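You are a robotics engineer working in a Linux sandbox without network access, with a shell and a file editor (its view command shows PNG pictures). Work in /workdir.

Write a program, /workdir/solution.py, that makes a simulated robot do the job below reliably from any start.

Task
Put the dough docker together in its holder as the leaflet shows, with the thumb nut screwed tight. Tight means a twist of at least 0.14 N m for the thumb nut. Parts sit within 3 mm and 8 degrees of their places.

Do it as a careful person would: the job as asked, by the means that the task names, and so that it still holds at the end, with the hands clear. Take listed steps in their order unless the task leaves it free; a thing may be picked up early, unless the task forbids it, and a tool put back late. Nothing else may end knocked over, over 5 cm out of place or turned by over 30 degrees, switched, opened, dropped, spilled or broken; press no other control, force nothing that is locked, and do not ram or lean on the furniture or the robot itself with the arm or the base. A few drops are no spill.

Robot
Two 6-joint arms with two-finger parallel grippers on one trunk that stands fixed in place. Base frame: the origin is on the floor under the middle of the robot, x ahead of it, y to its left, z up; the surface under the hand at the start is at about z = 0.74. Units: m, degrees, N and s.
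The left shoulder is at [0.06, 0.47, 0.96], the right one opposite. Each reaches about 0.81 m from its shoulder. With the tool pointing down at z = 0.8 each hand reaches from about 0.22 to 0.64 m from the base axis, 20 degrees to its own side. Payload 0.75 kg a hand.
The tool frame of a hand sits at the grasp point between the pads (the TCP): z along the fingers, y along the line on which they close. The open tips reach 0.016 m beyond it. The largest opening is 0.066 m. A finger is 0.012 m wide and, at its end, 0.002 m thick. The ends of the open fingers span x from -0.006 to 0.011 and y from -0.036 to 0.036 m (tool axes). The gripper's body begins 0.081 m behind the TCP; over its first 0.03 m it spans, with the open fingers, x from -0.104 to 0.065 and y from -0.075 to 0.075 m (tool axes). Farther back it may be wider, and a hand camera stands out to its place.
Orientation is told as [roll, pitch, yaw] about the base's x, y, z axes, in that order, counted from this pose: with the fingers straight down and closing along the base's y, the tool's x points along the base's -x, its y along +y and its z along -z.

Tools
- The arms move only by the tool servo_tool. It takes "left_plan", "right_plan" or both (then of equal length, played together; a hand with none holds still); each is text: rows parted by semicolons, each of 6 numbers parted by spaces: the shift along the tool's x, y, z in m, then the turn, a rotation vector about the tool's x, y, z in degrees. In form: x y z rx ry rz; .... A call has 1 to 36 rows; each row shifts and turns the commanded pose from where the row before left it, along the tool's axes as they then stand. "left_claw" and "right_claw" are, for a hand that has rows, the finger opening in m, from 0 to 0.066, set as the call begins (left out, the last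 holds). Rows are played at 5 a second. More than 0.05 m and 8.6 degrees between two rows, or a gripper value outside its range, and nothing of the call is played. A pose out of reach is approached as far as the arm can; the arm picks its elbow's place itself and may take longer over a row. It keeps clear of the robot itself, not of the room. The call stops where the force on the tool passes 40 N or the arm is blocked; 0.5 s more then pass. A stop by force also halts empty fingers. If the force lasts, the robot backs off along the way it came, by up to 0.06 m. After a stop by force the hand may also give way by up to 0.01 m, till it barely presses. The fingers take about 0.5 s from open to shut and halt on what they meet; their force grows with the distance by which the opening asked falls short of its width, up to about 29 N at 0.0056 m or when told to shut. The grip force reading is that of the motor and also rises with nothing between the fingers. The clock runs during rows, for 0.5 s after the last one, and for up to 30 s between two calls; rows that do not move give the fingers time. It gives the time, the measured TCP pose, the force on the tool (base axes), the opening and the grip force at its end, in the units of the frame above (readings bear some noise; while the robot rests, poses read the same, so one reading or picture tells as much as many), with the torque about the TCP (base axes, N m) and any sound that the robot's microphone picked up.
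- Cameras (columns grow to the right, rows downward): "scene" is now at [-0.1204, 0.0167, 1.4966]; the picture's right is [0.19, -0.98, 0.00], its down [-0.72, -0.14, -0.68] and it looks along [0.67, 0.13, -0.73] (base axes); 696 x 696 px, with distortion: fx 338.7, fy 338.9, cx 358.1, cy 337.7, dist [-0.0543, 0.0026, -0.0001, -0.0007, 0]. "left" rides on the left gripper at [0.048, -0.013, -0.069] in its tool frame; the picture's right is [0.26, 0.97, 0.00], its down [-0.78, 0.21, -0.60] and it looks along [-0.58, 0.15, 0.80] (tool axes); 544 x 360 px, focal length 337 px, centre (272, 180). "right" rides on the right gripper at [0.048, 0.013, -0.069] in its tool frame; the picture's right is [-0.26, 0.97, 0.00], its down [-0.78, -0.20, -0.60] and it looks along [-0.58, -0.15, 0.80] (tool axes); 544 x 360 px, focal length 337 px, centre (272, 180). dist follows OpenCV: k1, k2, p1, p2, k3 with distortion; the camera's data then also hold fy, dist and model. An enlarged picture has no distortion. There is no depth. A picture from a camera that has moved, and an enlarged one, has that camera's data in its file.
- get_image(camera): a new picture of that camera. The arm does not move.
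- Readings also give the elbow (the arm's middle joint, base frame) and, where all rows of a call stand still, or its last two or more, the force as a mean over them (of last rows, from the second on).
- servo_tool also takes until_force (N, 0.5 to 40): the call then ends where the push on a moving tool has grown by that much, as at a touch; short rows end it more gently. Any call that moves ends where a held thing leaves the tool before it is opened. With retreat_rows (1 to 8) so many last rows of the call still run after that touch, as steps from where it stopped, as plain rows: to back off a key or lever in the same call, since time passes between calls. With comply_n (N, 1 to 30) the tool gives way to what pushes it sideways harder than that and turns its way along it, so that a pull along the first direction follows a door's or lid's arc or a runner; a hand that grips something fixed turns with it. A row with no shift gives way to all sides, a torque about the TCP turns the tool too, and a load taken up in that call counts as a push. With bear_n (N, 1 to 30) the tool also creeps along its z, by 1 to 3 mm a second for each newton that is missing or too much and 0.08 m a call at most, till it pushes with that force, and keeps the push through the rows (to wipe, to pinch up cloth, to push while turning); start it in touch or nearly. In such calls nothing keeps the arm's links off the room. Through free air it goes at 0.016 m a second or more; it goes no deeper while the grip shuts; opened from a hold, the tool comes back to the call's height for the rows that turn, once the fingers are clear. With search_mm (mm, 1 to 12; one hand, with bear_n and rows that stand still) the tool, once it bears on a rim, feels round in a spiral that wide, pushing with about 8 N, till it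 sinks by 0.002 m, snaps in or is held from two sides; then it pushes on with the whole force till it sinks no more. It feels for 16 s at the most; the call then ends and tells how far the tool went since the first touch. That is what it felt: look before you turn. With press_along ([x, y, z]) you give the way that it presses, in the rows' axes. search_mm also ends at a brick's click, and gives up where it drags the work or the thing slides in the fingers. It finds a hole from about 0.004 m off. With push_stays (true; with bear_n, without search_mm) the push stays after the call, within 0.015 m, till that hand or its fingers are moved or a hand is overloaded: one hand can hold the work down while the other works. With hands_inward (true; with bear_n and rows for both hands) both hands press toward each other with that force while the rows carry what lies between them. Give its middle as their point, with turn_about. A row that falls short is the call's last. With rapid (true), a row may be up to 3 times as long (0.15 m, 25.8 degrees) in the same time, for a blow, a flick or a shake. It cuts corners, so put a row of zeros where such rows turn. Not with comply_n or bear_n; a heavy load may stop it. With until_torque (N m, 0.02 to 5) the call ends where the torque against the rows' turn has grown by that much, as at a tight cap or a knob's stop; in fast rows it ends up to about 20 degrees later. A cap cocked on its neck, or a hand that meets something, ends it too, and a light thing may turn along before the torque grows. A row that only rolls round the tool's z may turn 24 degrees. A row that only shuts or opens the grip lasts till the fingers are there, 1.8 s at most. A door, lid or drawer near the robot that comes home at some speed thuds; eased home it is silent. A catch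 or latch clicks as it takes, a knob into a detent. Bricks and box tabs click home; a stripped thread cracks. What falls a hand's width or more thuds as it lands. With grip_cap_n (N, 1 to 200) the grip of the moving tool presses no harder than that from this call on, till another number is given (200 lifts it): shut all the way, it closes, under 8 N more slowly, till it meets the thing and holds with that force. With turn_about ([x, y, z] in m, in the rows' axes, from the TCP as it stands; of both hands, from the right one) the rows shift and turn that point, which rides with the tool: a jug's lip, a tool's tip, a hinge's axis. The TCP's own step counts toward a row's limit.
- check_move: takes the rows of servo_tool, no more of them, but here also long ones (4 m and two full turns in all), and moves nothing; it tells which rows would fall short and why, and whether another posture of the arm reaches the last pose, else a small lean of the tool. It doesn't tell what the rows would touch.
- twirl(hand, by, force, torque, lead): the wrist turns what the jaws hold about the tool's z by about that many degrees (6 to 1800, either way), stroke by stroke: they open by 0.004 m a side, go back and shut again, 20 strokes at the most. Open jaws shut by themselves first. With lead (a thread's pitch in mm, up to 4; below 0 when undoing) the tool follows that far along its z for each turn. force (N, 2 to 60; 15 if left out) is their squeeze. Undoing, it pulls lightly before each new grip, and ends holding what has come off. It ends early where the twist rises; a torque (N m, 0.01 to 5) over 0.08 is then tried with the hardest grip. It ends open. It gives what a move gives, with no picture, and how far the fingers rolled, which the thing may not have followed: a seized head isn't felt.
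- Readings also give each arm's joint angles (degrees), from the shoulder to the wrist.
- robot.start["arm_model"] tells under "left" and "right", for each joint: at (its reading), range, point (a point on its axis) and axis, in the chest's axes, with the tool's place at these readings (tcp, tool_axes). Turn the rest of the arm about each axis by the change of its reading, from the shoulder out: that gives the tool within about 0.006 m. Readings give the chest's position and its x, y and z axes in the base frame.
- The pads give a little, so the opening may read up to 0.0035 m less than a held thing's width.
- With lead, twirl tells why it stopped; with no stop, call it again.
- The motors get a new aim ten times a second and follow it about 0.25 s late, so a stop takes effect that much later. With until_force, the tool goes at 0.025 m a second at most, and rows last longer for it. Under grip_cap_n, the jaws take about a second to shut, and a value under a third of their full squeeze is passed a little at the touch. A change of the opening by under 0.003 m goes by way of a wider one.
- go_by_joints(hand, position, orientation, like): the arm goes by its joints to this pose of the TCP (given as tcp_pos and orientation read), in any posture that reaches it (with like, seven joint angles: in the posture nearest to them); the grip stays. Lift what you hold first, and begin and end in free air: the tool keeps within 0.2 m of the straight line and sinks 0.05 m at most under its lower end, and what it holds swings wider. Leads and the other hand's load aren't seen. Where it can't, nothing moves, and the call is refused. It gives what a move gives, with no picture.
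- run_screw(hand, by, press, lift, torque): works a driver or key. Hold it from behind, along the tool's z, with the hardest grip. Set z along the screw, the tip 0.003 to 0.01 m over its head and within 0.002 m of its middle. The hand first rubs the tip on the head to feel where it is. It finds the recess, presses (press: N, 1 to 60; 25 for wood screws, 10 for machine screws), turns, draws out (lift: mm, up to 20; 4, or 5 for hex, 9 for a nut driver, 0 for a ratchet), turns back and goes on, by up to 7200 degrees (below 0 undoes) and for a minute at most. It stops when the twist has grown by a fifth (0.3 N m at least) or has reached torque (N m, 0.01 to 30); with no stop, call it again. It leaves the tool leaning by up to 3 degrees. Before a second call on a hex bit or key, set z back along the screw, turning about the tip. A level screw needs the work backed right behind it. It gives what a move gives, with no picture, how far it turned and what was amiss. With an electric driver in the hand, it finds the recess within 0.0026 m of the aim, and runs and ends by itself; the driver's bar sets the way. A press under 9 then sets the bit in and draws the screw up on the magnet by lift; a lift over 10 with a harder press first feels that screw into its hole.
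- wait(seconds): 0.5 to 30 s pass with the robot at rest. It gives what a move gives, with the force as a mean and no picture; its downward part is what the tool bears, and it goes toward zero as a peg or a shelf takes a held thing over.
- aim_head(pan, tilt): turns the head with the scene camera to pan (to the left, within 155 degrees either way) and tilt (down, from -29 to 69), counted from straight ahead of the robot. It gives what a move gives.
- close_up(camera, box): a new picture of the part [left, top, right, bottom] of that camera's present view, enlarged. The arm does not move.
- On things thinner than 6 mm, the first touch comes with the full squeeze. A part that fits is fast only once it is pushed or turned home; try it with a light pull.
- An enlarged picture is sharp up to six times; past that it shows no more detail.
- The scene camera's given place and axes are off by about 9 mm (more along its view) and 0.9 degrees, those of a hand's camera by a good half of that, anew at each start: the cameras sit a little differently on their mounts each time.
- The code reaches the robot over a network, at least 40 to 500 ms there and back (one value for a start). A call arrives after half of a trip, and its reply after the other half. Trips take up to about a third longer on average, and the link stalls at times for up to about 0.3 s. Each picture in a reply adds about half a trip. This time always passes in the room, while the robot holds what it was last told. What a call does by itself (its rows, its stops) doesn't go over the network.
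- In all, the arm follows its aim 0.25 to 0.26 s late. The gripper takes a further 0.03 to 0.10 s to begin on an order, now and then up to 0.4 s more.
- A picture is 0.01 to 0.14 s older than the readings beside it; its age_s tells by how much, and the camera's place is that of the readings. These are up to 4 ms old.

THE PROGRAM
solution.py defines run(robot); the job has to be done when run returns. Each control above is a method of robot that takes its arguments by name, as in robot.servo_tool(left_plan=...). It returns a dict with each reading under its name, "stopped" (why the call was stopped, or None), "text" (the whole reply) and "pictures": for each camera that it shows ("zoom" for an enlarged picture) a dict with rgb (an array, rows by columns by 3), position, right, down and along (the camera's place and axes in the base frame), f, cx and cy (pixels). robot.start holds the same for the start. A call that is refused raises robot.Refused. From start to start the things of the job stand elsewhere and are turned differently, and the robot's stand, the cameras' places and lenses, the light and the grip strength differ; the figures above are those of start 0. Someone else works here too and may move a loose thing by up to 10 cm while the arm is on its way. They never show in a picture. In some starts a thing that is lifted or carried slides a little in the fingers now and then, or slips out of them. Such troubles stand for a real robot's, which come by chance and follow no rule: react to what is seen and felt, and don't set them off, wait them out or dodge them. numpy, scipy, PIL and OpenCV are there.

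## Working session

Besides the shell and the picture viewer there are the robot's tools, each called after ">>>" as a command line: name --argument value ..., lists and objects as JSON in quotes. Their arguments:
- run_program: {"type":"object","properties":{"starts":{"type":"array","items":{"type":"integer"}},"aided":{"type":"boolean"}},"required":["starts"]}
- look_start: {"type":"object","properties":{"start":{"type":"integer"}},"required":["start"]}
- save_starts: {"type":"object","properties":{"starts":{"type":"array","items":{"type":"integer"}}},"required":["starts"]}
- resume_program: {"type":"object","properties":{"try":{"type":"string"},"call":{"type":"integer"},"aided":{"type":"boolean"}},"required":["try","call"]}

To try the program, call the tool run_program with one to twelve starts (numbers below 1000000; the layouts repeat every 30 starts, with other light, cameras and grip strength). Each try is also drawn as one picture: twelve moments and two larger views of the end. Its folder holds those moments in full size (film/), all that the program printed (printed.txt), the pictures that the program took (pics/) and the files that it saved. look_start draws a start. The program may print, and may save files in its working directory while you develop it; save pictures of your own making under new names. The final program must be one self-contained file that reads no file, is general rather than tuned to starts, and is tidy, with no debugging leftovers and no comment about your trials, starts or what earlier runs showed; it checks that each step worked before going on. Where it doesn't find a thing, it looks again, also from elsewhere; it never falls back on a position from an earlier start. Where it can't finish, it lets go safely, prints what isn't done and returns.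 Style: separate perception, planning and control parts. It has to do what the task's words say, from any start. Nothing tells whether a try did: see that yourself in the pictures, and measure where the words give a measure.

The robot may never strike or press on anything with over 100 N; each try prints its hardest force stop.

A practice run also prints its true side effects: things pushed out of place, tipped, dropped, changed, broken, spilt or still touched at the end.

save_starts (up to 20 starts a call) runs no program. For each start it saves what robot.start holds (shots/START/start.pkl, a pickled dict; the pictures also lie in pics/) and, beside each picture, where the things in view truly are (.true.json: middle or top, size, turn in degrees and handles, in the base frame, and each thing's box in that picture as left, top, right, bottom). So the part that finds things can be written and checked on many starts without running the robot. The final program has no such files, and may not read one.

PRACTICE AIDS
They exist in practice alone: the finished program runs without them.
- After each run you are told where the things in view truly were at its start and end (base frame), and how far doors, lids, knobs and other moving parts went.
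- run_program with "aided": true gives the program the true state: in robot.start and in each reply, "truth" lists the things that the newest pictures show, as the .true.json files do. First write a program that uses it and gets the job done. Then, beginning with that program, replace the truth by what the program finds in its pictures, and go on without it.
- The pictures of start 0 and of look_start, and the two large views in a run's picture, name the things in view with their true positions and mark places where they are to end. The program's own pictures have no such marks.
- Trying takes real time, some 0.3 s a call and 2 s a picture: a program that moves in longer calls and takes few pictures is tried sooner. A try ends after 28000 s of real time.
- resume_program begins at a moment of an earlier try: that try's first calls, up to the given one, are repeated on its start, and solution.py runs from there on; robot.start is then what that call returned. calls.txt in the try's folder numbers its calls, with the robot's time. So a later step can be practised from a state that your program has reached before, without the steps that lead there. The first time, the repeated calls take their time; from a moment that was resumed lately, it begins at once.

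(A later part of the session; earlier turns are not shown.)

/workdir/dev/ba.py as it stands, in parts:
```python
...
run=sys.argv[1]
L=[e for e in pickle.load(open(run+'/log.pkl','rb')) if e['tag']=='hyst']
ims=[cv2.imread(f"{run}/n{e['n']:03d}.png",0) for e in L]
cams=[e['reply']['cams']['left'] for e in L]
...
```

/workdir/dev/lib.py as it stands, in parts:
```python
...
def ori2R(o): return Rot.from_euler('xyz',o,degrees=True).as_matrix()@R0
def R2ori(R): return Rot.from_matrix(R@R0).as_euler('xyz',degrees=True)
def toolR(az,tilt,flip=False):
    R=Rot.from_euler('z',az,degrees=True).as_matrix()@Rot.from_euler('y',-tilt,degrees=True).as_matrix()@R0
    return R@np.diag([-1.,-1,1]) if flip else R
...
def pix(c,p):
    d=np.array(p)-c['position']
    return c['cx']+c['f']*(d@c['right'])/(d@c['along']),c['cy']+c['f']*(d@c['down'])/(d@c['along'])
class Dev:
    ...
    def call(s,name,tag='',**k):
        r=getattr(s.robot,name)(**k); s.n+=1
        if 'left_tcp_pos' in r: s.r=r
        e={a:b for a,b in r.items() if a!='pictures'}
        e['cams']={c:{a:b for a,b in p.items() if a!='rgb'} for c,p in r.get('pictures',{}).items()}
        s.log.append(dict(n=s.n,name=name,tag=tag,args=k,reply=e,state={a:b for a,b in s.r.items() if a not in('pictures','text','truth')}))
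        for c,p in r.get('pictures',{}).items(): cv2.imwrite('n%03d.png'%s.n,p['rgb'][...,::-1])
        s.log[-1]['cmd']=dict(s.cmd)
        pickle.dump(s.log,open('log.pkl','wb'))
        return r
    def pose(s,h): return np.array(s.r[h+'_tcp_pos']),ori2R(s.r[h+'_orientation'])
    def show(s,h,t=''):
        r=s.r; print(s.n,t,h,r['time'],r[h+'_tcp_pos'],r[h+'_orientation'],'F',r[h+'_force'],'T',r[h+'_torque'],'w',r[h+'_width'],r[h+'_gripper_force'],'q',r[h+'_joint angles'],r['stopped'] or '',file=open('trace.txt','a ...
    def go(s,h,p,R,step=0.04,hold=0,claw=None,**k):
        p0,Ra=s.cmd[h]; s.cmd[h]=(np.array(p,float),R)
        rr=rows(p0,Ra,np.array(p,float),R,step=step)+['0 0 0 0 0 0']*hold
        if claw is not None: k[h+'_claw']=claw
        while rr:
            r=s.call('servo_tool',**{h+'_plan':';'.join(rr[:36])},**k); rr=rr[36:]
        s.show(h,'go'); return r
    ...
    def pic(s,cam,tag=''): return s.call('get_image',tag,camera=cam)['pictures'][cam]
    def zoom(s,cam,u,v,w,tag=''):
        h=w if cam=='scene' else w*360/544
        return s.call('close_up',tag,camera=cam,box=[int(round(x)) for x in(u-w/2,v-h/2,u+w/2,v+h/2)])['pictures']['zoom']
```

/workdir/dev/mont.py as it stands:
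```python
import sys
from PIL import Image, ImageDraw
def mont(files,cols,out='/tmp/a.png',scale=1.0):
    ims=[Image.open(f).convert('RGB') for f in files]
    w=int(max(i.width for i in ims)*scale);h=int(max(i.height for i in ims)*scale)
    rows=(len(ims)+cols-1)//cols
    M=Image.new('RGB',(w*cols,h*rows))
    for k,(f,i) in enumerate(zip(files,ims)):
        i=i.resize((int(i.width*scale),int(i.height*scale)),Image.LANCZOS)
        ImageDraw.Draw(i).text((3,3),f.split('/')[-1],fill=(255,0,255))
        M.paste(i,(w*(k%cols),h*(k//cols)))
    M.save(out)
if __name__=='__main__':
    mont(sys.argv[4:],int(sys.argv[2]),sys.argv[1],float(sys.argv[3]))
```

View /tmp/a.png

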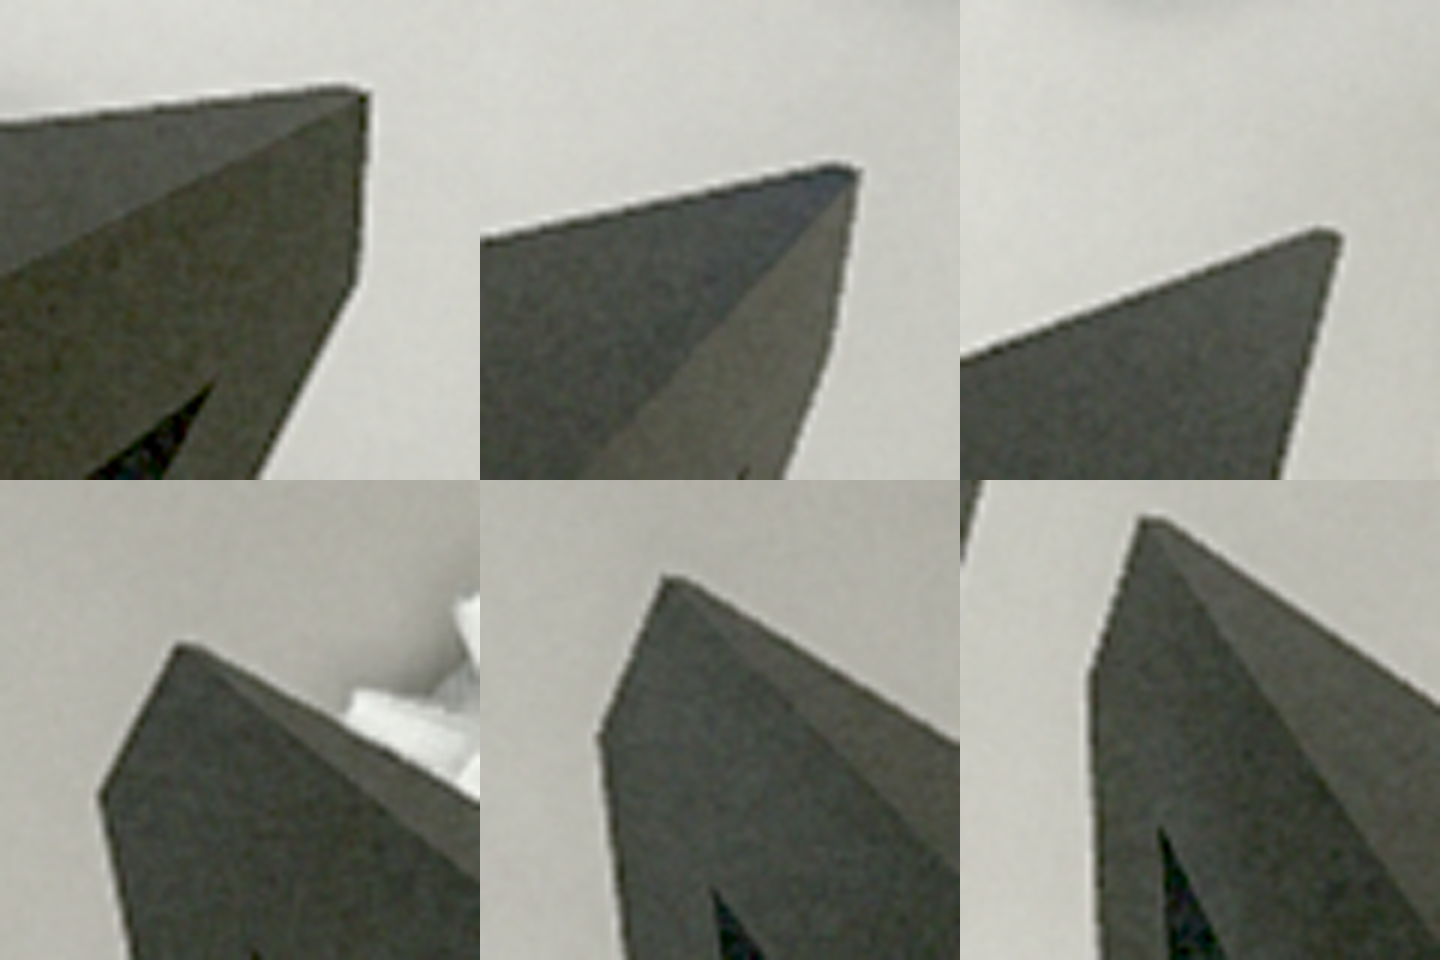

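```bash
cd /workdir; cat runs/005_start0/trace.txt | cut -c1-70; python3 - <<'E'
import sys; sys.path.insert(0,'dev')
from lib import *
run='runs/005_start0'
L=[e for e in pickle.load(open(run+'/log.pkl','rb')) if e['tag']=='grip']
o=[]
for e in L:
    im=cv2.imread(f"{run}/n{e['n']:03d}.png"); c=e['reply']['cams']['zoom']
    im=(255*(im/255.)**.6).astype(np.uint8)
    p=np.array(e['state']['left_tcp_pos']);R=ori2R(e['state']['left_orientation'])
    v=p-c['position']; ax=0 if abs(R[:,0]@v)<abs(R[:,1]@v) else 1
    for z in np.arange(-.2,.021,.02):
        for a in np.arange(-.12,.121,.02):
            q=np.zeros(3);q[ax]=a;q[2]=z
            u=pix(c,p+R@q); cv2.circle(im,(int(u[0]),int(u[1])),2,(0,0,255) if abs(a)<1e-6 or abs(z)<1e-6 else (0,255,0),-1)
    q=np.zeros(3);q[ax]=.1;u=pix(c,p+R@q);cv2.putText(im,'+'+'xy'[ax],(int(u[0]),int(u[1])),0,.7,(255,0,0),2)
    o.append(im)
cv2.imwrite('/tmp/a.png',np.vstack([np.hstack([o[0],o[2]]),np.hstack([o[4],o[5]])]))
E
```

```text
1 go right 2.0 [0.302, -0.3982, 1.0517] [0.4, 0.0, 0.3] F [1.7, 0.5, 0
4 go left 5.6 [0.3628, 0.1356, 1.2376] [0.6, -47.8, -40.3] F [0.3, -1.
5 go left 9.5 [0.3652, 0.1398, 1.2449] [-89.5, 31.4, 14.3] F [4.0, -1.
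7 go left 11.8 [0.3642, 0.1392, 1.2443] [-89.6, -13.4, 13.9] F [2.3, -
9 go left 14.1 [0.3639, 0.1393, 1.2439] [-89.1, -58.6, 13.2] F [2.1, -
11 go left 16.4 [0.3642, 0.139, 1.2443] [88.3, -76.6, -164.2] F [2.0, 
13 go left 18.6 [0.3641, 0.1395, 1.2441] [89.5, -31.1, -165.6] F [3.3,
15 go left 22.9 [0.3639, 0.1394, 1.2435] [-89.4, -13.9, 14.1] F [2.9, 
16 go left 27.3 [0.3638, 0.1394, 1.2437] [88.9, 59.0, -166.6] F [2.2, 
```

View /tmp/a.png

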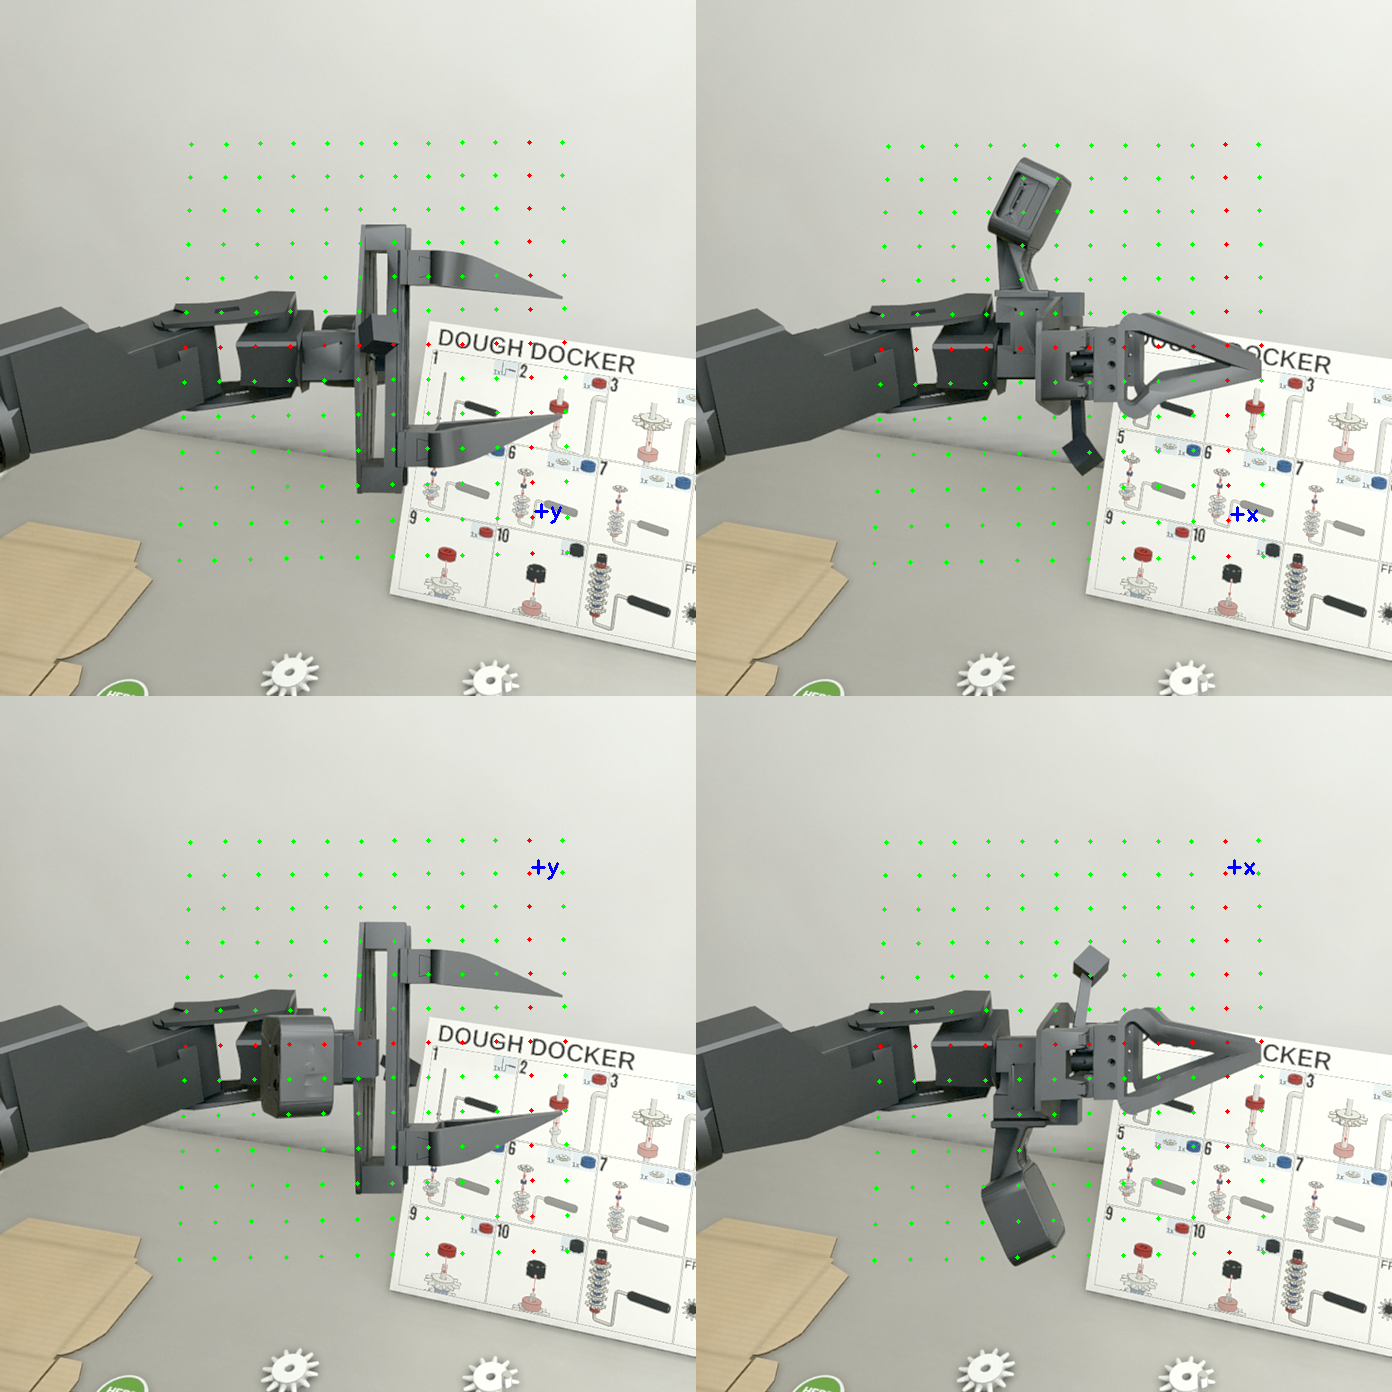

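```bash
cd /workdir
cat > dev/fing.py <<'E'
import sys; sys.path.insert(0,'dev')
from lib import *
from scipy.optimize import least_squares
def mount(d,h):
    c=d['pictures'][h]; m=d['arm_model'][h]
    R=Rot.from_matrix(np.array(m['tool_axes']).T).as_matrix(); p=np.array(d[h+'_tcp_pos'])
    Rc=Rot.from_matrix(np.array([c['right'],c['down'],c['along']]).T).as_matrix()
    return R.T@(c['position']-p),R.T@Rc,c['f']
S=[pickle.load(open(f'shots/{s}/start.pkl','rb')) for s in range(20)]
for s in range(4):
    for h in('left','right'):
        p,R,f=mount(S[s],h); print(s,h,p,R.T.ravel(),f)
def contour(im):
    g=im.max(2).astype(np.float32); return g
def edges(g,P,N,reach):
    t=np.arange(-reach,reach+.01,.5)
    Q=P[:,None]+t[None,:,None]*N[:,None]-.5
    v=cv2.remap(g,Q[...,0].astype(np.float32),Q[...,1].astype(np.float32),cv2.INTER_LINEAR,borderMode=cv2.BORDER_REPLICATE)
    from scipy.ndimage import gaussian_filter1d
    dv=gaussian_filter1d(v,2,axis=1,order=1,mode='nearest')
    k=np.clip(dv.argmax(1),1,len(t)-2);i=np.arange(len(P))
    a,b,c=dv[i,k-1],dv[i,k],dv[i,k+1]
    return t[k]+.5*np.clip(.5*(a-c)/(a-2*b+c-1e-9),-1,1),b
def outline(fp,w):
    x1,x0,th,ay,ax,cy,cx,y0=fp
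    segs=[]
    for sg in(1,-1):
        y=w/2+y0
        B=[(x1-.001,y,.016),(x0+.001,y,.016)]
        A=[(x1+ax*.025,y+th+ay*.025,.016-.025),(x1+ax*.002,y+th+ay*.002,.016-.002)]
        C=[(x0-cx*.002,y+cy*.002,.014),(x0-cx*.03,y+cy*.03,-.014)]
        for k,(a,b) in enumerate((A,B,C)):
            a=np.array(a)*[1,sg,1];b=np.array(b)*[1,sg,1]
            segs.append((a,b) if sg>0 else (b,a))
    return segs
def proj(cam,X):
    p,R,f=cam;q=(X-p)@R;return f*q[:,:2]/q[:,2:]+[272,180]
def pts(cam,fp,w):
    P=[];N=[]
    for a,b in outline(fp,w):
        u=proj(cam,a+np.linspace(0,1,12)[:,None]*(b-a));t=u[-1]-u[0];t/=np.linalg.norm(t)
        P.append(u);N.append(np.tile([-t[1],t[0]],(12,1)))
    return np.vstack(P),np.vstack(N)
def adj(cam,x): return cam[0]+x[:3],Rot.from_rotvec(x[3:]).as_matrix()@cam[1],cam[2]
if __name__=='__main__':
    fp=np.array([.0095,-.002,.002,.33,.33,.12,.33,0])
    o=[]
    for s,h in[(0,'left'),(0,'right'),(1,'left'),(1,'right'),(2,'left'),(2,'right')]:
        im=S[s]['pictures'][h]['rgb'][...,::-1].copy()
        P,N=pts(mount(S[s],h),fp,.0659)
        for u,n in zip(P,N): cv2.line(im,tuple(u.astype(int)),tuple((u+n*5).astype(int)),(0,0,255))
        o.append(im)
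    cv2.imwrite('/tmp/a.png',np.vstack([np.hstack(o[:3]),np.hstack(o[3:])]))
E
python3 dev/fing.py
```

```text
0 left [ 0.0474 -0.0134 -0.0692] [ 0.2554  0.9668  0.0001 -0.7761  0.205  -0.5964 -0.5766  0.1522  0.8027] 336.8
0 right [ 0.0474  0.0124 -0.0693] [-0.2565  0.9666  0.0003 -0.7758 -0.2057 -0.5965 -0.5765 -0.1532  0.8026] 336.8
1 left [ 0.0468 -0.0126 -0.0695] [ 0.2566  0.9665 -0.001  -0.7755  0.2053 -0.597  -0.5768  0.1539  0.8022] 336.8
1 right [ 0.0476  0.0128 -0.0693] [-0.2553  0.9669 -0.0008 -0.776  -0.2054 -0.5964 -0.5768 -0.1516  0.8027] 336.8
2 left [ 0.0488 -0.0126 -0.0697] [ 0.2555  0.9668 -0.0009 -0.7758  0.2045 -0.597  -0.5769  0.1533  0.8023] 336.8
2 right [ 0.0482  0.0125 -0.0692] [-0.2565  0.9665 -0.0006 -0.7755 -0.2062 -0.5967 -0.5768 -0.1526  0.8025] 336.8
3 left [ 0.0488 -0.0127 -0.0695] [ 0.2558  0.9667  0.001  -0.7761  0.2059 -0.5961 -0.5765  0.1517  0.8029] 336.8
3 right [ 0.0482  0.0122 -0.0691] [-0.2558  0.9667  0.0011 -0.7762 -0.2047 -0.5964 -0.5763 -0.1534  0.8027] 336.8
```

View /tmp/a.png

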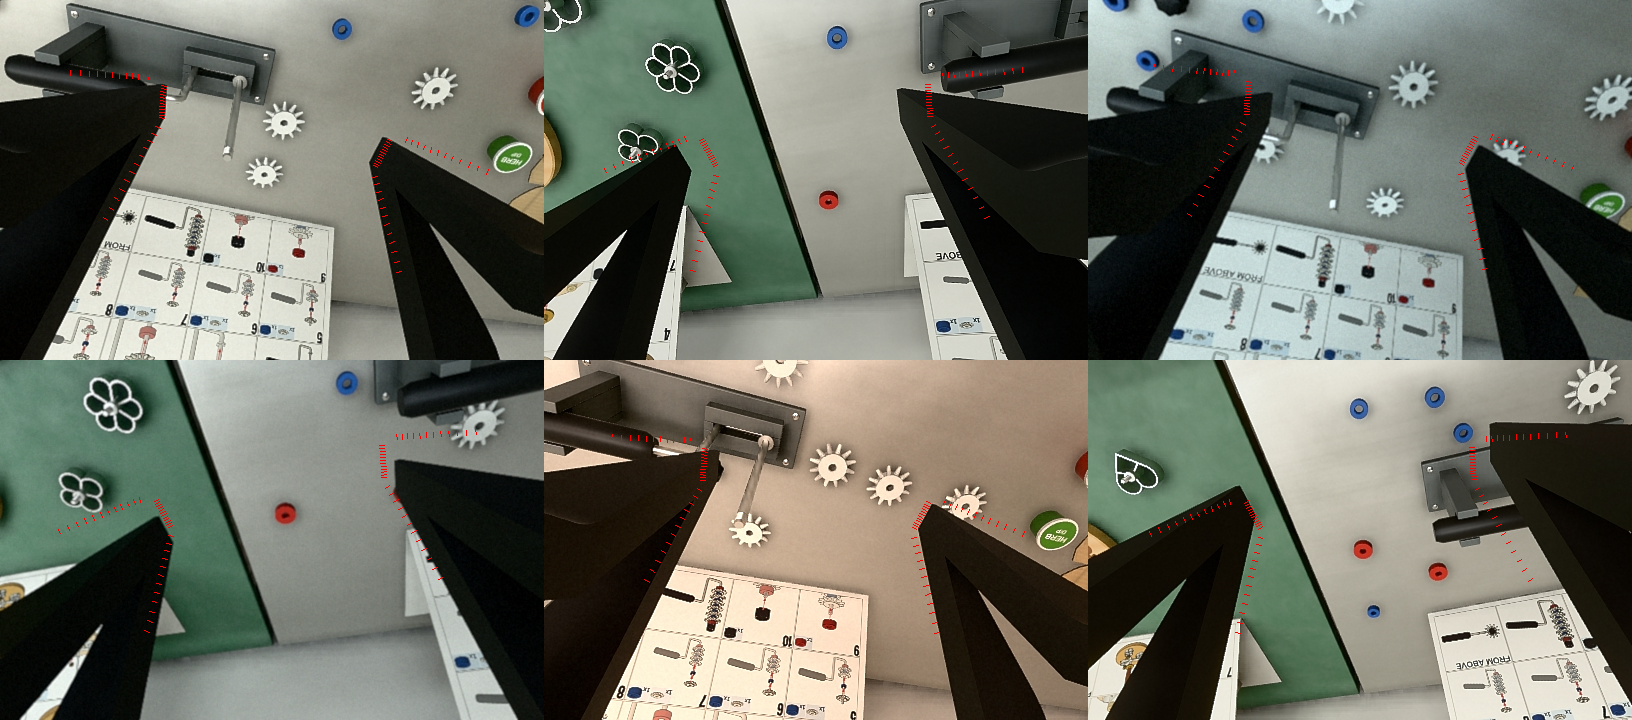

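```bash
cd /workdir; cat > dev/fing2.py <<'E'
import sys; sys.path.insert(0,'dev')
from fing import *
fp=np.array([.0095,-.002,.002,.33,.15,.12,.33,0])
data=[]
for s in range(20):
    for h in('left','right'): data.append((mount(S[s],h),[(S[s]['pictures'][h]['rgb'],S[s][h+'_width'])]))
L=[e for e in pickle.load(open('runs/004_start0/log.pkl','rb')) if e['tag']=='finger']
data[0]=(data[0][0],[(cv2.imread(f"runs/004_start0/n{e['n']:03d}.png"),e['state']['left_width']) for e in L[:4]])
def feat(im): return np.log(cv2.GaussianBlur(im.max(2).astype(np.float32),(0,0),.7)+25)
X=[]
for cam,ims in data:
    im,w=ims[0];g=cv2.GaussianBlur(feat(im),(0,0),1.5);best=(-9,0)
    for dz in np.arange(-.009,.0091,.003):
        x0=np.r_[cam[1][:,2]*dz,0,0,0]
        P,N=pts(adj(cam,x0),fp,w)
        sh=np.mgrid[-45:46:1.5,-45:46:1.5].reshape(2,-1).T
        Q=(P[None]+sh[:,None]).astype(np.float32);Nn=(N*4).astype(np.float32)
        a=cv2.remap(g,*(Q-Nn).transpose(2,0,1),1,borderMode=1);b=cv2.remap(g,*(Q+Nn).transpose(2,0,1),1,borderMode=1)
        sc=np.clip(a-b,-.3,.6).mean(1)-np.clip(b-np.log(55),0,1).mean(1);k=sc.argmax()
        if sc[k]>best[0]: best=(sc[k],x0-np.r_[cam[1][:,:2]@sh[k]*.094/cam[2],0,0,0])
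    X.append(best[1])
X=np.array(X)
for it,reach in enumerate([10,8,5,4,3,3]):
    M=[]
    for i,(cam,ims) in enumerate(data):
        for im,w in ims:
            P,N=pts(adj(cam,X[i]),fp,w);o,b=edges(contour(im),P,-N,reach)
            M.append((i,w,P-o[:,None]*N,b>1.0))
    def res(z):
        f=z[:8];Xx=z[8:].reshape(-1,6);r=[]
        for i,w,T,ok in M:
            P,N=pts(adj(data[i][0],Xx[i]),f,w);r.append(((P-T)*N).sum(1)*ok/.3)
        return np.r_[np.concatenate(r),(Xx/([.003]*3+[.005]*3)).ravel()*.5]
    from scipy.sparse import lil_matrix
    Sp=lil_matrix((72*len(M)+X.size,8+X.size),dtype=int)
    for k,m in enumerate(M): Sp[72*k:72*k+72,:8]=1;Sp[72*k:72*k+72,8+6*m[0]:14+6*m[0]]=1
    for k in range(X.size):Sp[72*len(M)+k,8+k]=1
    from scipy.optimize._numdiff import approx_derivative,group_columns
    g=group_columns(Sp);z=np.r_[fp,X.ravel()]
    for k in range(4):
        r=res(z);w=1/np.sqrt(1+(r/(reach/2))**2);w[-X.size:]=1
        J=approx_derivative(res,z,sparsity=(Sp,g),abs_step=1e-7,method='2-point').toarray()*w[:,None]
        z-=np.linalg.solve(J.T@J+np.eye(len(z))*1e-1,J.T@(w*r))
    fp=z[:8];X=z[8:].reshape(-1,6)
    print(np.round(fp,5).tolist(),np.median(abs(r[r!=0]))*.3)
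print(X.mean(0)*1000,X.std(0)*1000,abs(X).max(0)*1000);print(X[:2])
print(np.round([np.median(abs(r[72*k:72*k+72]))*.3 for k in range(len(M))],2))
pickle.dump((fp,X),open('dev/fing.pkl','wb'))
E
python3 dev/fing2.py | tail -14
```

```text
2 right [ 0.0482  0.0125 -0.0692] [-0.2565  0.9665 -0.0006 -0.7755 -0.2062 -0.5967 -0.5768 -0.1526  0.8025] 336.8
3 left [ 0.0488 -0.0127 -0.0695] [ 0.2558  0.9667  0.001  -0.7761  0.2059 -0.5961 -0.5765  0.1517  0.8029] 336.8
3 right [ 0.0482  0.0122 -0.0691] [-0.2558  0.9667  0.0011 -0.7762 -0.2047 -0.5964 -0.5763 -0.1534  0.8027] 336.8
[0.00317, -0.01226, 0.00019, 0.08682, 0.25591, 0.05554, 0.10622, 0.00298] 0.5465031537310061
[0.00406, -0.01351, -0.00058, 0.07865, 0.24963, 0.01148, -0.08633, 0.00276] 0.6894533928715534
[0.00334, -0.01513, -0.00026, 0.04352, 0.27505, -0.00296, -0.15767, 0.00291] 0.4851145272451899
[0.00403, -0.01459, -3e-05, 0.03307, 0.27968, 0.02786, -0.1732, 0.00215] 0.4011085568597067
[0.00394, -0.01474, 0.0001, 0.04122, 0.27615, 0.03287, -0.19441, 0.00198] 0.2722579379390258
[0.00361, -0.01599, 9e-05, 0.0523, 0.26256, 0.03027, -0.21924, 0.00241] 0.28284468682966435
[ 0.     -0.9957  0.9421  1.256   1.3455 -0.1486] [ 5.3547  7.5904  7.9053 16.5475 15.637  12.7988] [13.8507 15.1318 21.5297 45.3499 55.1174 27.9928]
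[[-0.003   0.0011  0.0109  0.0284 -0.0121 -0.0209]
 [-0.0011  0.011  -0.0062  0.0071 -0.009   0.0163]]
[0.   0.   0.   0.   0.   0.   0.   0.   0.   0.   0.   0.   0.   0.   0.   0.   0.   0.   0.   0.   0.   0.   0.   0.   0.   0.   0.   0.   0.   0.   0.
 0.   0.   0.   0.   0.   0.03 0.   0.   0.   0.   0.   0.  ]
```

```bash
cd /workdir; sed -i 's/a=cv2.remap(g,\*(Q-Nn)/a=cv2.remap(g,*(Q+Nn)/; s/b=cv2.remap(g,\*(Q+Nn)/b=cv2.remap(g,*(Q-Nn)/; s/edges(contour(im),P,-N,reach)/edges(contour(im),P,N,reach)/; s/P-o\[:,None\]\*N/P+o[:,None]*N/' dev/fing2.py; python3 dev/fing2.py | tail -11
```

```text
[0.00687, -0.00298, 0.00202, 0.42022, 0.20288, 0.09616, 0.35405, -2e-05] 0.13128348023871117
[0.00671, -0.00315, 0.00189, 0.42449, 0.20557, 0.09529, 0.34985, -1e-05] 0.1130001273372802
[0.00675, -0.00308, 0.00195, 0.42285, 0.20574, 0.09526, 0.35084, -1e-05] 0.09974124444027806
[0.00676, -0.00307, 0.00195, 0.42431, 0.20495, 0.09542, 0.35177, -2e-05] 0.09716559334097567
[0.00676, -0.00305, 0.00198, 0.42388, 0.2045, 0.0954, 0.3526, -2e-05] 0.09421695588494908
[0.00675, -0.00306, 0.00199, 0.42377, 0.20431, 0.09554, 0.35321, -2e-05] 0.09419214820536267
[-0.      0.8356 -1.489  -0.669  -0.6255  2.2246] [ 4.1429  4.1987  4.1291  6.3336  7.0159 16.0544] [12.2352 12.0935  8.7974 20.4719 32.6832 97.4627]
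[[ 0.0009 -0.0004 -0.0066 -0.0055 -0.0004  0.0039]
 [-0.001   0.0085 -0.0017 -0.0002 -0.006   0.0014]]
[0.08 0.07 0.2  0.1  0.09 0.12 0.07 0.06 0.1  0.12 0.13 0.05 0.08 0.07 0.09 0.08 0.07 0.09 0.05 0.1  0.1  0.1  0.07 0.09 0.07 0.06 0.08 0.13 0.08 0.13 0.1
 0.24 0.14 0.08 0.1  0.1  0.06 0.05 0.09 0.07 0.1  0.08 0.11]
```

```bash
cd /workdir; cat >> dev/lib.py <<'E'
L1,L2,L3=.306,.300,.2
def rz(a): return Rot.from_euler('z',a).as_matrix()
def ry(a): return Rot.from_euler('y',a).as_matrix()
def SH(h): return np.array([.06,.47 if h=='left' else -.47,.96])
def ik(h,p,R):
    w=p-L3*R[:,2]-SH(h);q0=np.arctan2(w[1],w[0]);r=np.hypot(w[0],w[1]);D=np.linalg.norm(w)
    e=np.arccos(np.clip((D*D-L1*L1-L2*L2)/(2*L1*L2),-1,1))
    q1=np.arctan2(r,w[2])-np.arctan2(L2*np.sin(e),L1+L2*np.cos(e))
    M=(rz(q0)@ry(q1+e)).T@R
    q3,q4,q5=Rot.from_matrix(M).as_euler('ZYZ')
    return np.array([q0,q1,e,q3,q4,q5])
def fk(h,q):
    A=rz(q[0])@ry(q[1]);B=A@ry(q[2]);C=B@rz(q[3])@ry(q[4])@rz(q[5])
    return SH(h)+L1*A[:,2]+L2*B[:,2]+L3*C[:,2],C
E
python3 - <<'E'
import sys; sys.path.insert(0,'dev')
from lib import *
L=pickle.load(open('runs/004_start0/log.pkl','rb'))
pq=None
for e in L:
    if e['name']!='servo_tool' or e['n']<2: continue
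    s=e['state'];q=ik('left',np.array(s['left_tcp_pos']),ori2R(s['left_orientation']));qc=ik('left',*e['cmd']['left'])
    ja=np.array(s['left_joint angles'])[[0,1,3,4,5,6]]*[-1,1,1,-1,1,-1]+[0,11.3,-11.3,0,0,0]
    if pq is not None: print(e['n'],np.round(np.degrees(qc-q),2),'moved',np.round(np.degrees(q-pq),1),np.round(np.degrees(q)-ja,1) if e['n']%10==5 else '')
    pq=q
E
```

```text
3 [ 0.16  1.28  0.42  0.26 -0.87 -0.13] moved [ -0.3  14.   17.3  -0.1 -33.   -0.3] 
4 [ 0.16  1.05  0.34  0.34 -0.64 -0.19] moved [ 0.   0.2  0.1 -0.1 -0.2  0.1] 
6 [ 0.18  1.06  0.21  0.71 -0.37 -0.42] moved [-0.  -0.   0.1 -0.4 -0.3  0.2] 
8 [ 0.19  1.02  0.21  0.66 -0.47 -0.38] moved [-0.   0.  -0.   0.   0.1 -0. ] 
10 [ 0.36  1.01  0.2   0.34 -0.47  0.12] moved [-0.2  0.   0.   0.3 -0.  -0.5] 
12 [ 0.3   0.98  0.19  0.73 -0.5  -0.32] moved [ 0.1  0.   0.  -0.4  0.   0.4] 
14 [-0.76 -1.14 -0.74  0.32  0.78 -1.04] moved [  1.1 -14.1 -16.3   0.4  32.1   0.7] 
15 [-0.42  0.53 -0.91  0.43  0.66 -0.04] moved [-10.3  31.9 -56.2  -0.1  22.9   9. ] [ 0.1 -0.1  0.1 -0.  -0.1 -0. ]
17 [ 0.06  0.09  0.19  0.35 -0.04  0.14] moved [ 1.1  5.  -8.7  0.1  3.8  1.4] 
19 [-0.13 -1.89  0.36  0.33 -0.07  0.02] moved [-1.3 -2.6  7.4  0.  -3.  -1.4] 
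21 [ 0.28 -2.04  0.84  0.38 -0.36  0.33] moved [ 1.4 -3.3  5.2 -0.1 -1.9  1.5] 
23 [-0.17  0.37 -0.56  0.34  0.43 -0.12] moved [-1.3  1.1 -4.3  0.   1.4 -1.4] 
25 [-0.2   0.21  0.12  0.44 -0.05 -0.09] moved [ 0.   1.5 -6.8 -0.1  5.3 -0. ] [ 0.  -0.1  0.1 -0.   0.   0. ]
27 [-0.13 -1.04  0.32  0.34 -0.11 -0.08] moved [-0.1 -0.1  5.9  0.1 -4.7 -0. ] 
29 [-0.27 -1.74  0.06  0.37  0.1  -0.13] moved [-1.5 -3.2  6.5 -0.  -2.6 -1.6] 
31 [-0.11  0.16 -0.34  0.34  0.43 -0.05] moved [ 1.5  2.  -5.9  0.   2.1  1.6] 
33 [-0.31  0.74 -1.32  0.33  0.83 -0.24] moved [-1.5  3.5 -5.9  0.   2.4 -1.5] 
35 [-0.07 -1.78  0.01  0.33  0.17 -0.02] moved [ 1.5 -1.6  5.5  0.  -2.1  1.5] [ 0.  -0.1  0.1  0.1  0.  -0. ]
37 [-0.08 -1.8   0.06  0.33  0.15 -0.05] moved [ 0.  -0.7  5.1  0.  -4.3  0. ] 
39 [-0.12 -1.02 -0.72  0.4   0.5  -0.06] moved [ 0.  -0.  -4.3 -0.1  4.   0. ] 
41 [-0.25  0.27 -0.24  0.59  0.27 -0.03] moved [-2.2  4.5 -9.8  5.9  9.4 -0.6] 
43 [ 0.08 -1.98  0.62 -0.08 -0.29 -0.04] moved [ 2.  -3.5  8.5 -5.4 -8.6  0.6] 
45 [ 0.09  0.11  0.12  0.19 -0.02  0.05] moved [  2.1   4.3 -10.   -5.8   9.9   0.4] [-0.  -0.1  0.   0.   0.  -0. ]
47 [-0.23 -1.84  0.53  0.32 -0.29 -0.28] moved [-1.8 -4.5 10.1  5.4 -9.9 -0.1] 
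49 [-0.22 -1.79  0.5   0.32 -0.27 -0.39] moved [-0.  -0.1  0.   0.  -0.  -7.9] 
51 [-0.2  -1.78  0.62  0.3  -0.33  0.25] moved [-0.  -0.  -0.1  0.   0.1  7.4] 
53 [ 0.16 -1.8   0.32 -0.1  -0.15  0.31] moved [ 2.2 -4.8  8.5 -5.8 -8.6  2. ] 
55 [-0.12  0.58 -0.64  0.21  0.36 -0.18] moved [-2.3  2.5 -7.2  5.9  8.  -1.6] [-0.  -0.2  0.3 -0.  -0.1 -0.1]
57 [-0.01 -2.13  0.93  0.09 -0.54 -0.1 ] moved [-2.4 -2.6  7.4  5.7 -8.4 -2. ] 
59 [ 0.2   0.25 -0.13  0.06  0.    0.11] moved [ 2.1  2.9 -7.9 -5.6  8.8  1.7] 
61 [ 0.04 -0.18  0.47  0.22 -0.34  0.2 ] moved [ 0.2  0.4 -0.6 -0.2  0.3  7.9] 
63 [ 0.01 -0.22  0.51  0.36 -0.37 -0.43] moved [ 0.   0.  -0.  -0.1  0.  -7.4] 
65 [-0.27 -1.68  0.64  0.19 -0.45 -0.03] moved [ -0.7 -20.3  41.    1.1 -34.2  18.4] [ 0.  -0.1  0.2 -0.  -0.1 -0.1]
67 [ 0.09 -0.19  0.6   0.07 -0.11 -0.07] moved [  1.6  32.  -52.1  -1.1  48.3   2.2] 
69 [-0.3  -2.27  1.28  0.33 -0.76 -0.52] moved [ -1.4 -15.6  27.7   0.1 -25.  -61.2] 
71 [-0.27  0.13 -0.01  0.19 -0.01  0.04] moved [ -5.    8.  -15.7   0.1   5.8  94.5] 
73 [ 0.12 -1.8   0.76  0.1  -0.46  0.22] moved [ 0.2 -6.9 13.7  0.1 -5.2 50.5] 
75 [-0.08 -1.94  1.07  0.03 -0.57  0.11] moved [ 0.1 -5.9  9.   0.1 -3.1 40. ] [ 0.  -0.1  0.1 -0.  -0.   0. ]
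77 [-0.06 -1.61  0.52  0.19 -0.37  0.19] moved [ -3.8  -7.9  13.6  14.1 -20.4  12.1] 
```

```bash
cd /workdir
python3 - <<'E'
import pickle,cv2,numpy as np
o=[]
for s in range(4,20):
    d=pickle.load(open(f'shots/{s}/start.pkl','rb'));c=d['pictures']['scene']
    Y,X=np.meshgrid(np.linspace(.7,-.6,400),np.linspace(.85,.12,225))
    P=np.stack([X,Y,np.full_like(X,.745)],-1)-c['position']
    x=P@c['right']/(P@c['along']);y=P@c['down']/(P@c['along']);k=1+c['dist'][0]*(x*x+y*y)+c['dist'][1]*(x*x+y*y)**2
    im=cv2.remap(c['rgb'][...,::-1],(c['f']*x*k+c['cx']-.5).astype('f'),(c['fy']*y*k+c['cy']-.5).astype('f'),cv2.INTER_CUBIC).copy()
    cv2.putText(im,str(s),(3,15),0,.5,(255,0,255));o.append(im)
cv2.imwrite('/tmp/a.png',np.vstack([np.hstack(o[i:i+4]) for i in range(0,16,4)]))
E
```

```text
(no output)
```

View /tmp/a.png

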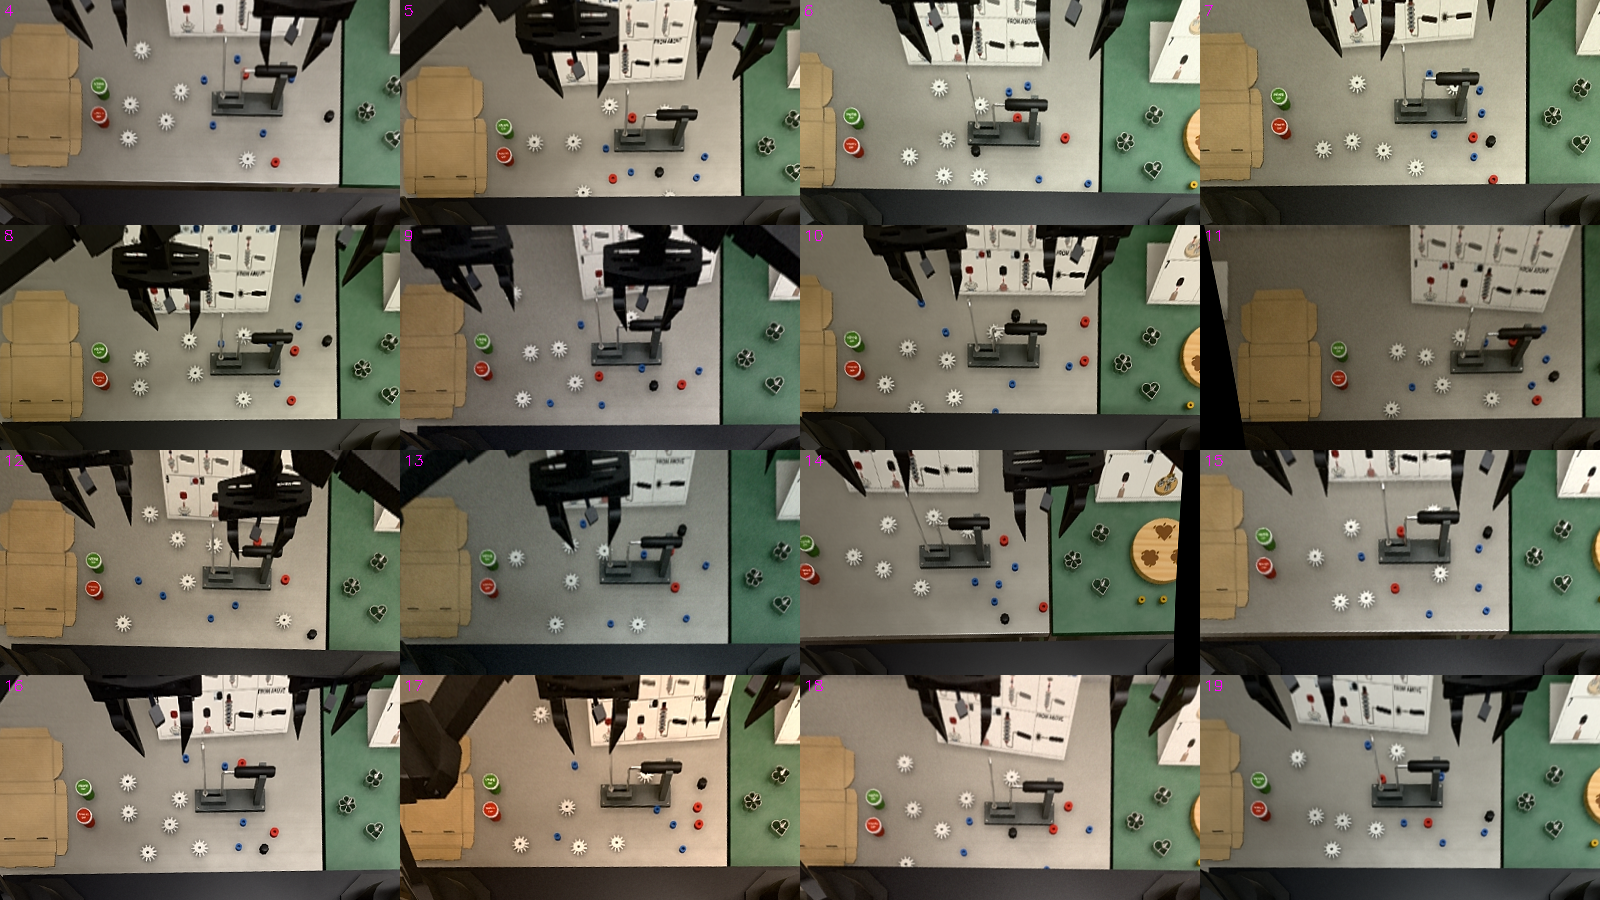

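```bash
cd /workdir; cat > dev/e4.py <<'E'
def run(robot):
    d=Dev(robot)
    d.go('right',[.3,-.5,1.05],toolR(0,0)); d.go('left',[.3,.55,1.05],toolR(0,0))
    d.call('aim_head',pan=12,tilt=55)
    c=d.pic('scene')
    u,v=pix(c,[.42,.15,.75]); d.zoom('scene',u,v,340,'all')
    for P in [[.4,.074,.83],[.3,.35,.75],[.3,-.07,.75],[.5,.33,.75],[.5,-.1,.75],[.27,.15,.75]]:
        u,v=pix(c,P); d.zoom('scene',u,v,116,'tile')
    ax=np.array([.4,.174,.933])
    d.go('left',[.33,.25,1.05],toolR(-40,0))
    for az,tilt,off in [(-40,0,[0,0,.035]),(-40,25,[0,0,.035]),(-40,45,[0,0,.03])]:
        d.go('left',ax+off,toolR(az,tilt),hold=2); c=d.pic('left','ax'); u,v=pix(c,ax); d.zoom('left',u,v-15,150,'axz')
    d.go('left',ax+[0,0,.08],toolR(-40,0));d.go('left',ax+[0,0,.08],toolR(-130,0))
    for az,tilt,off in [(-20,0,[0,0,.035]),(-20,15,[0,0,.035]),(-20,30,[0,0,.035])]:
        d.go('left',ax+off,toolR(az,tilt,True),hold=2); c=d.pic('left','ax'); u,v=pix(c,ax); d.zoom('left',u,v-15,150,'axz')
    p,R=d.pose('left')
    for k in range(2):
        r=d.call('go_by_joints',hand='left',position=list(p+[0,0,.02*k]),orientation=list(R2ori(R))); d.show('left','gbj')
        print(r['text'][-300:],p,R2ori(R),file=open('trace.txt','a'))
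E
cat dev/lib.py dev/e4.py > solution.py
```

```text
(no output)
```

>>> run_program --starts '[0]' --aided true

```text
start 0: the program ran to its end; ended at 27 s after 34 calls; force stops 0; side effects: none; picture: runs/006_start0/film.png
truly, at the start (base frame, m): end bush middle [0.599, -0.159, 0.745], turned 2.0 degrees; pin wheel middle [0.222, 0.221, 0.746], turned -2.0 degrees; wheel spacer middle [0.269, 0.471, 0.745], turned 8.0 degrees; pin wheel middle [0.369, 0.412, 0.746], turned 83.0 degrees; wheel spacer middle [0.327, 0.273, 0.745], turned -48.0 degrees; pin wheel middle [0.453, 0.236, 0.746], turned 40.0 degrees; wheel spacer middle [0.38, -0.11, 0.745], turned 77.0 degrees; pin wheel middle [0.509, 0.425, 0.746], turned -175.0 degrees; wheel spacer middle [0.267, 0.095, 0.745], turned -99.0 degrees; pin wheel middle [0.542, 0.229, 0.746], turned 96.0 degrees; wheel spacer middle [0.513, 0.055, 0.745], turned 0.0 degrees; pin wheel middle [0.233, 0.309, 0.746], turned -74.0 degrees; end bush middle [0.255, -0.132, 0.745], turned -15.0 degrees; thumb nut middle [0.319, -0.024, 0.75], turned -105.0 degrees; docker frame middle [0.4, 0.074, 0.842], turned -90.0 degrees; flower batter mould middle [0.375, -0.29, 0.759], turned -110.0 degrees
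truly, at the end (base frame, m): end bush middle [0.599, -0.159, 0.745], turned 2.0 degrees; pin wheel middle [0.222, 0.221, 0.746], turned -2.0 degrees; wheel spacer middle [0.269, 0.471, 0.745], turned 8.0 degrees; pin wheel middle [0.369, 0.412, 0.746], turned 83.0 degrees; wheel spacer middle [0.327, 0.273, 0.745], turned -48.0 degrees; pin wheel middle [0.453, 0.236, 0.746], turned 40.0 degrees; wheel spacer middle [0.38, -0.11, 0.745], turned 77.0 degrees; pin wheel middle [0.509, 0.425, 0.746], turned -175.0 degrees; wheel spacer middle [0.267, 0.095, 0.745], turned -99.0 degrees; pin wheel middle [0.542, 0.229, 0.746], turned 96.0 degrees; wheel spacer middle [0.513, 0.055, 0.745], turned 0.0 degrees; pin wheel middle [0.233, 0.309, 0.746], turned -74.0 degrees; end bush middle [0.255, -0.132, 0.745], turned -15.0 degrees; thumb nut middle [0.319, -0.024, 0.75], turned -105.0 degrees; docker frame middle [0.4, 0.074, 0.842], turned -90.0 degrees; heart batter mould middle [0.287, -0.38, 0.759], turned -82.0 degrees
```

```bash
cd /workdir; r=$(ls -d runs/* | tail -1); tail -16 $r/trace.txt | cut -c1-220; ls $r | tr '\n' ' '; python3 dev/mont.py /tmp/a.png 4 0.75 $(ls $r/n*.png | tail -12)
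```

```text
right_width: 0.0659
right_gripper_force: 0.1
right_joint angles: [-8.2, -21.9, 0.0, 114.6, 0.8, 87.9, -8.2]
right_elbow: [0.0039, -0.4619, 1.261]
chest position: [-0.0001, -0.0, 0.9599]
chest axes: [[1.0, 0.0, 0.0], [0.0, 1.0, 0.0], [0.0, 0.0, 1.0]]
head pan, tilt: [12.0, 55.1] [0.4001 0.1728 0.9597] [ -0.3  28.9 160.2]
34 gbj left 27.4 [0.3981, 0.175, 0.9628] [-1.4, 27.1, 159.7] F [-0.8, 0.1, -1.7] T [-0.1, -0.06, -0.01] w 0.0659 0.0 q [46.9, 5.7, 0.0, 106.3, -18.4, 45.5, -142.8] 
: [-0.03, 0.04, 0.01]
right_width: 0.0659
right_gripper_force: 0.0
right_joint angles: [-8.2, -21.9, 0.0, 114.6, 0.8, 87.9, -8.2]
right_elbow: [0.0039, -0.4619, 1.261]
chest position: [-0.0001, -0.0, 0.9599]
chest axes: [[1.0, 0.0, 0.0], [0.0, 1.0, 0.0], [0.0, 0.0, 1.0]]
head pan, tilt: [12.0, 55.1] [0.4001 0.1728 0.9597] [ -0.3  28.9 160.2]
calls.txt film film.png log.pkl n004.png n005.png n006.png n007.png n008.png n009.png n010.png n011.png n014.png n015.png n017.png n018.png n020.png n021.png n025.png n026.png n028.png n029.png n031.png n032.png pics printed.txt solution.py trace.txt 
```

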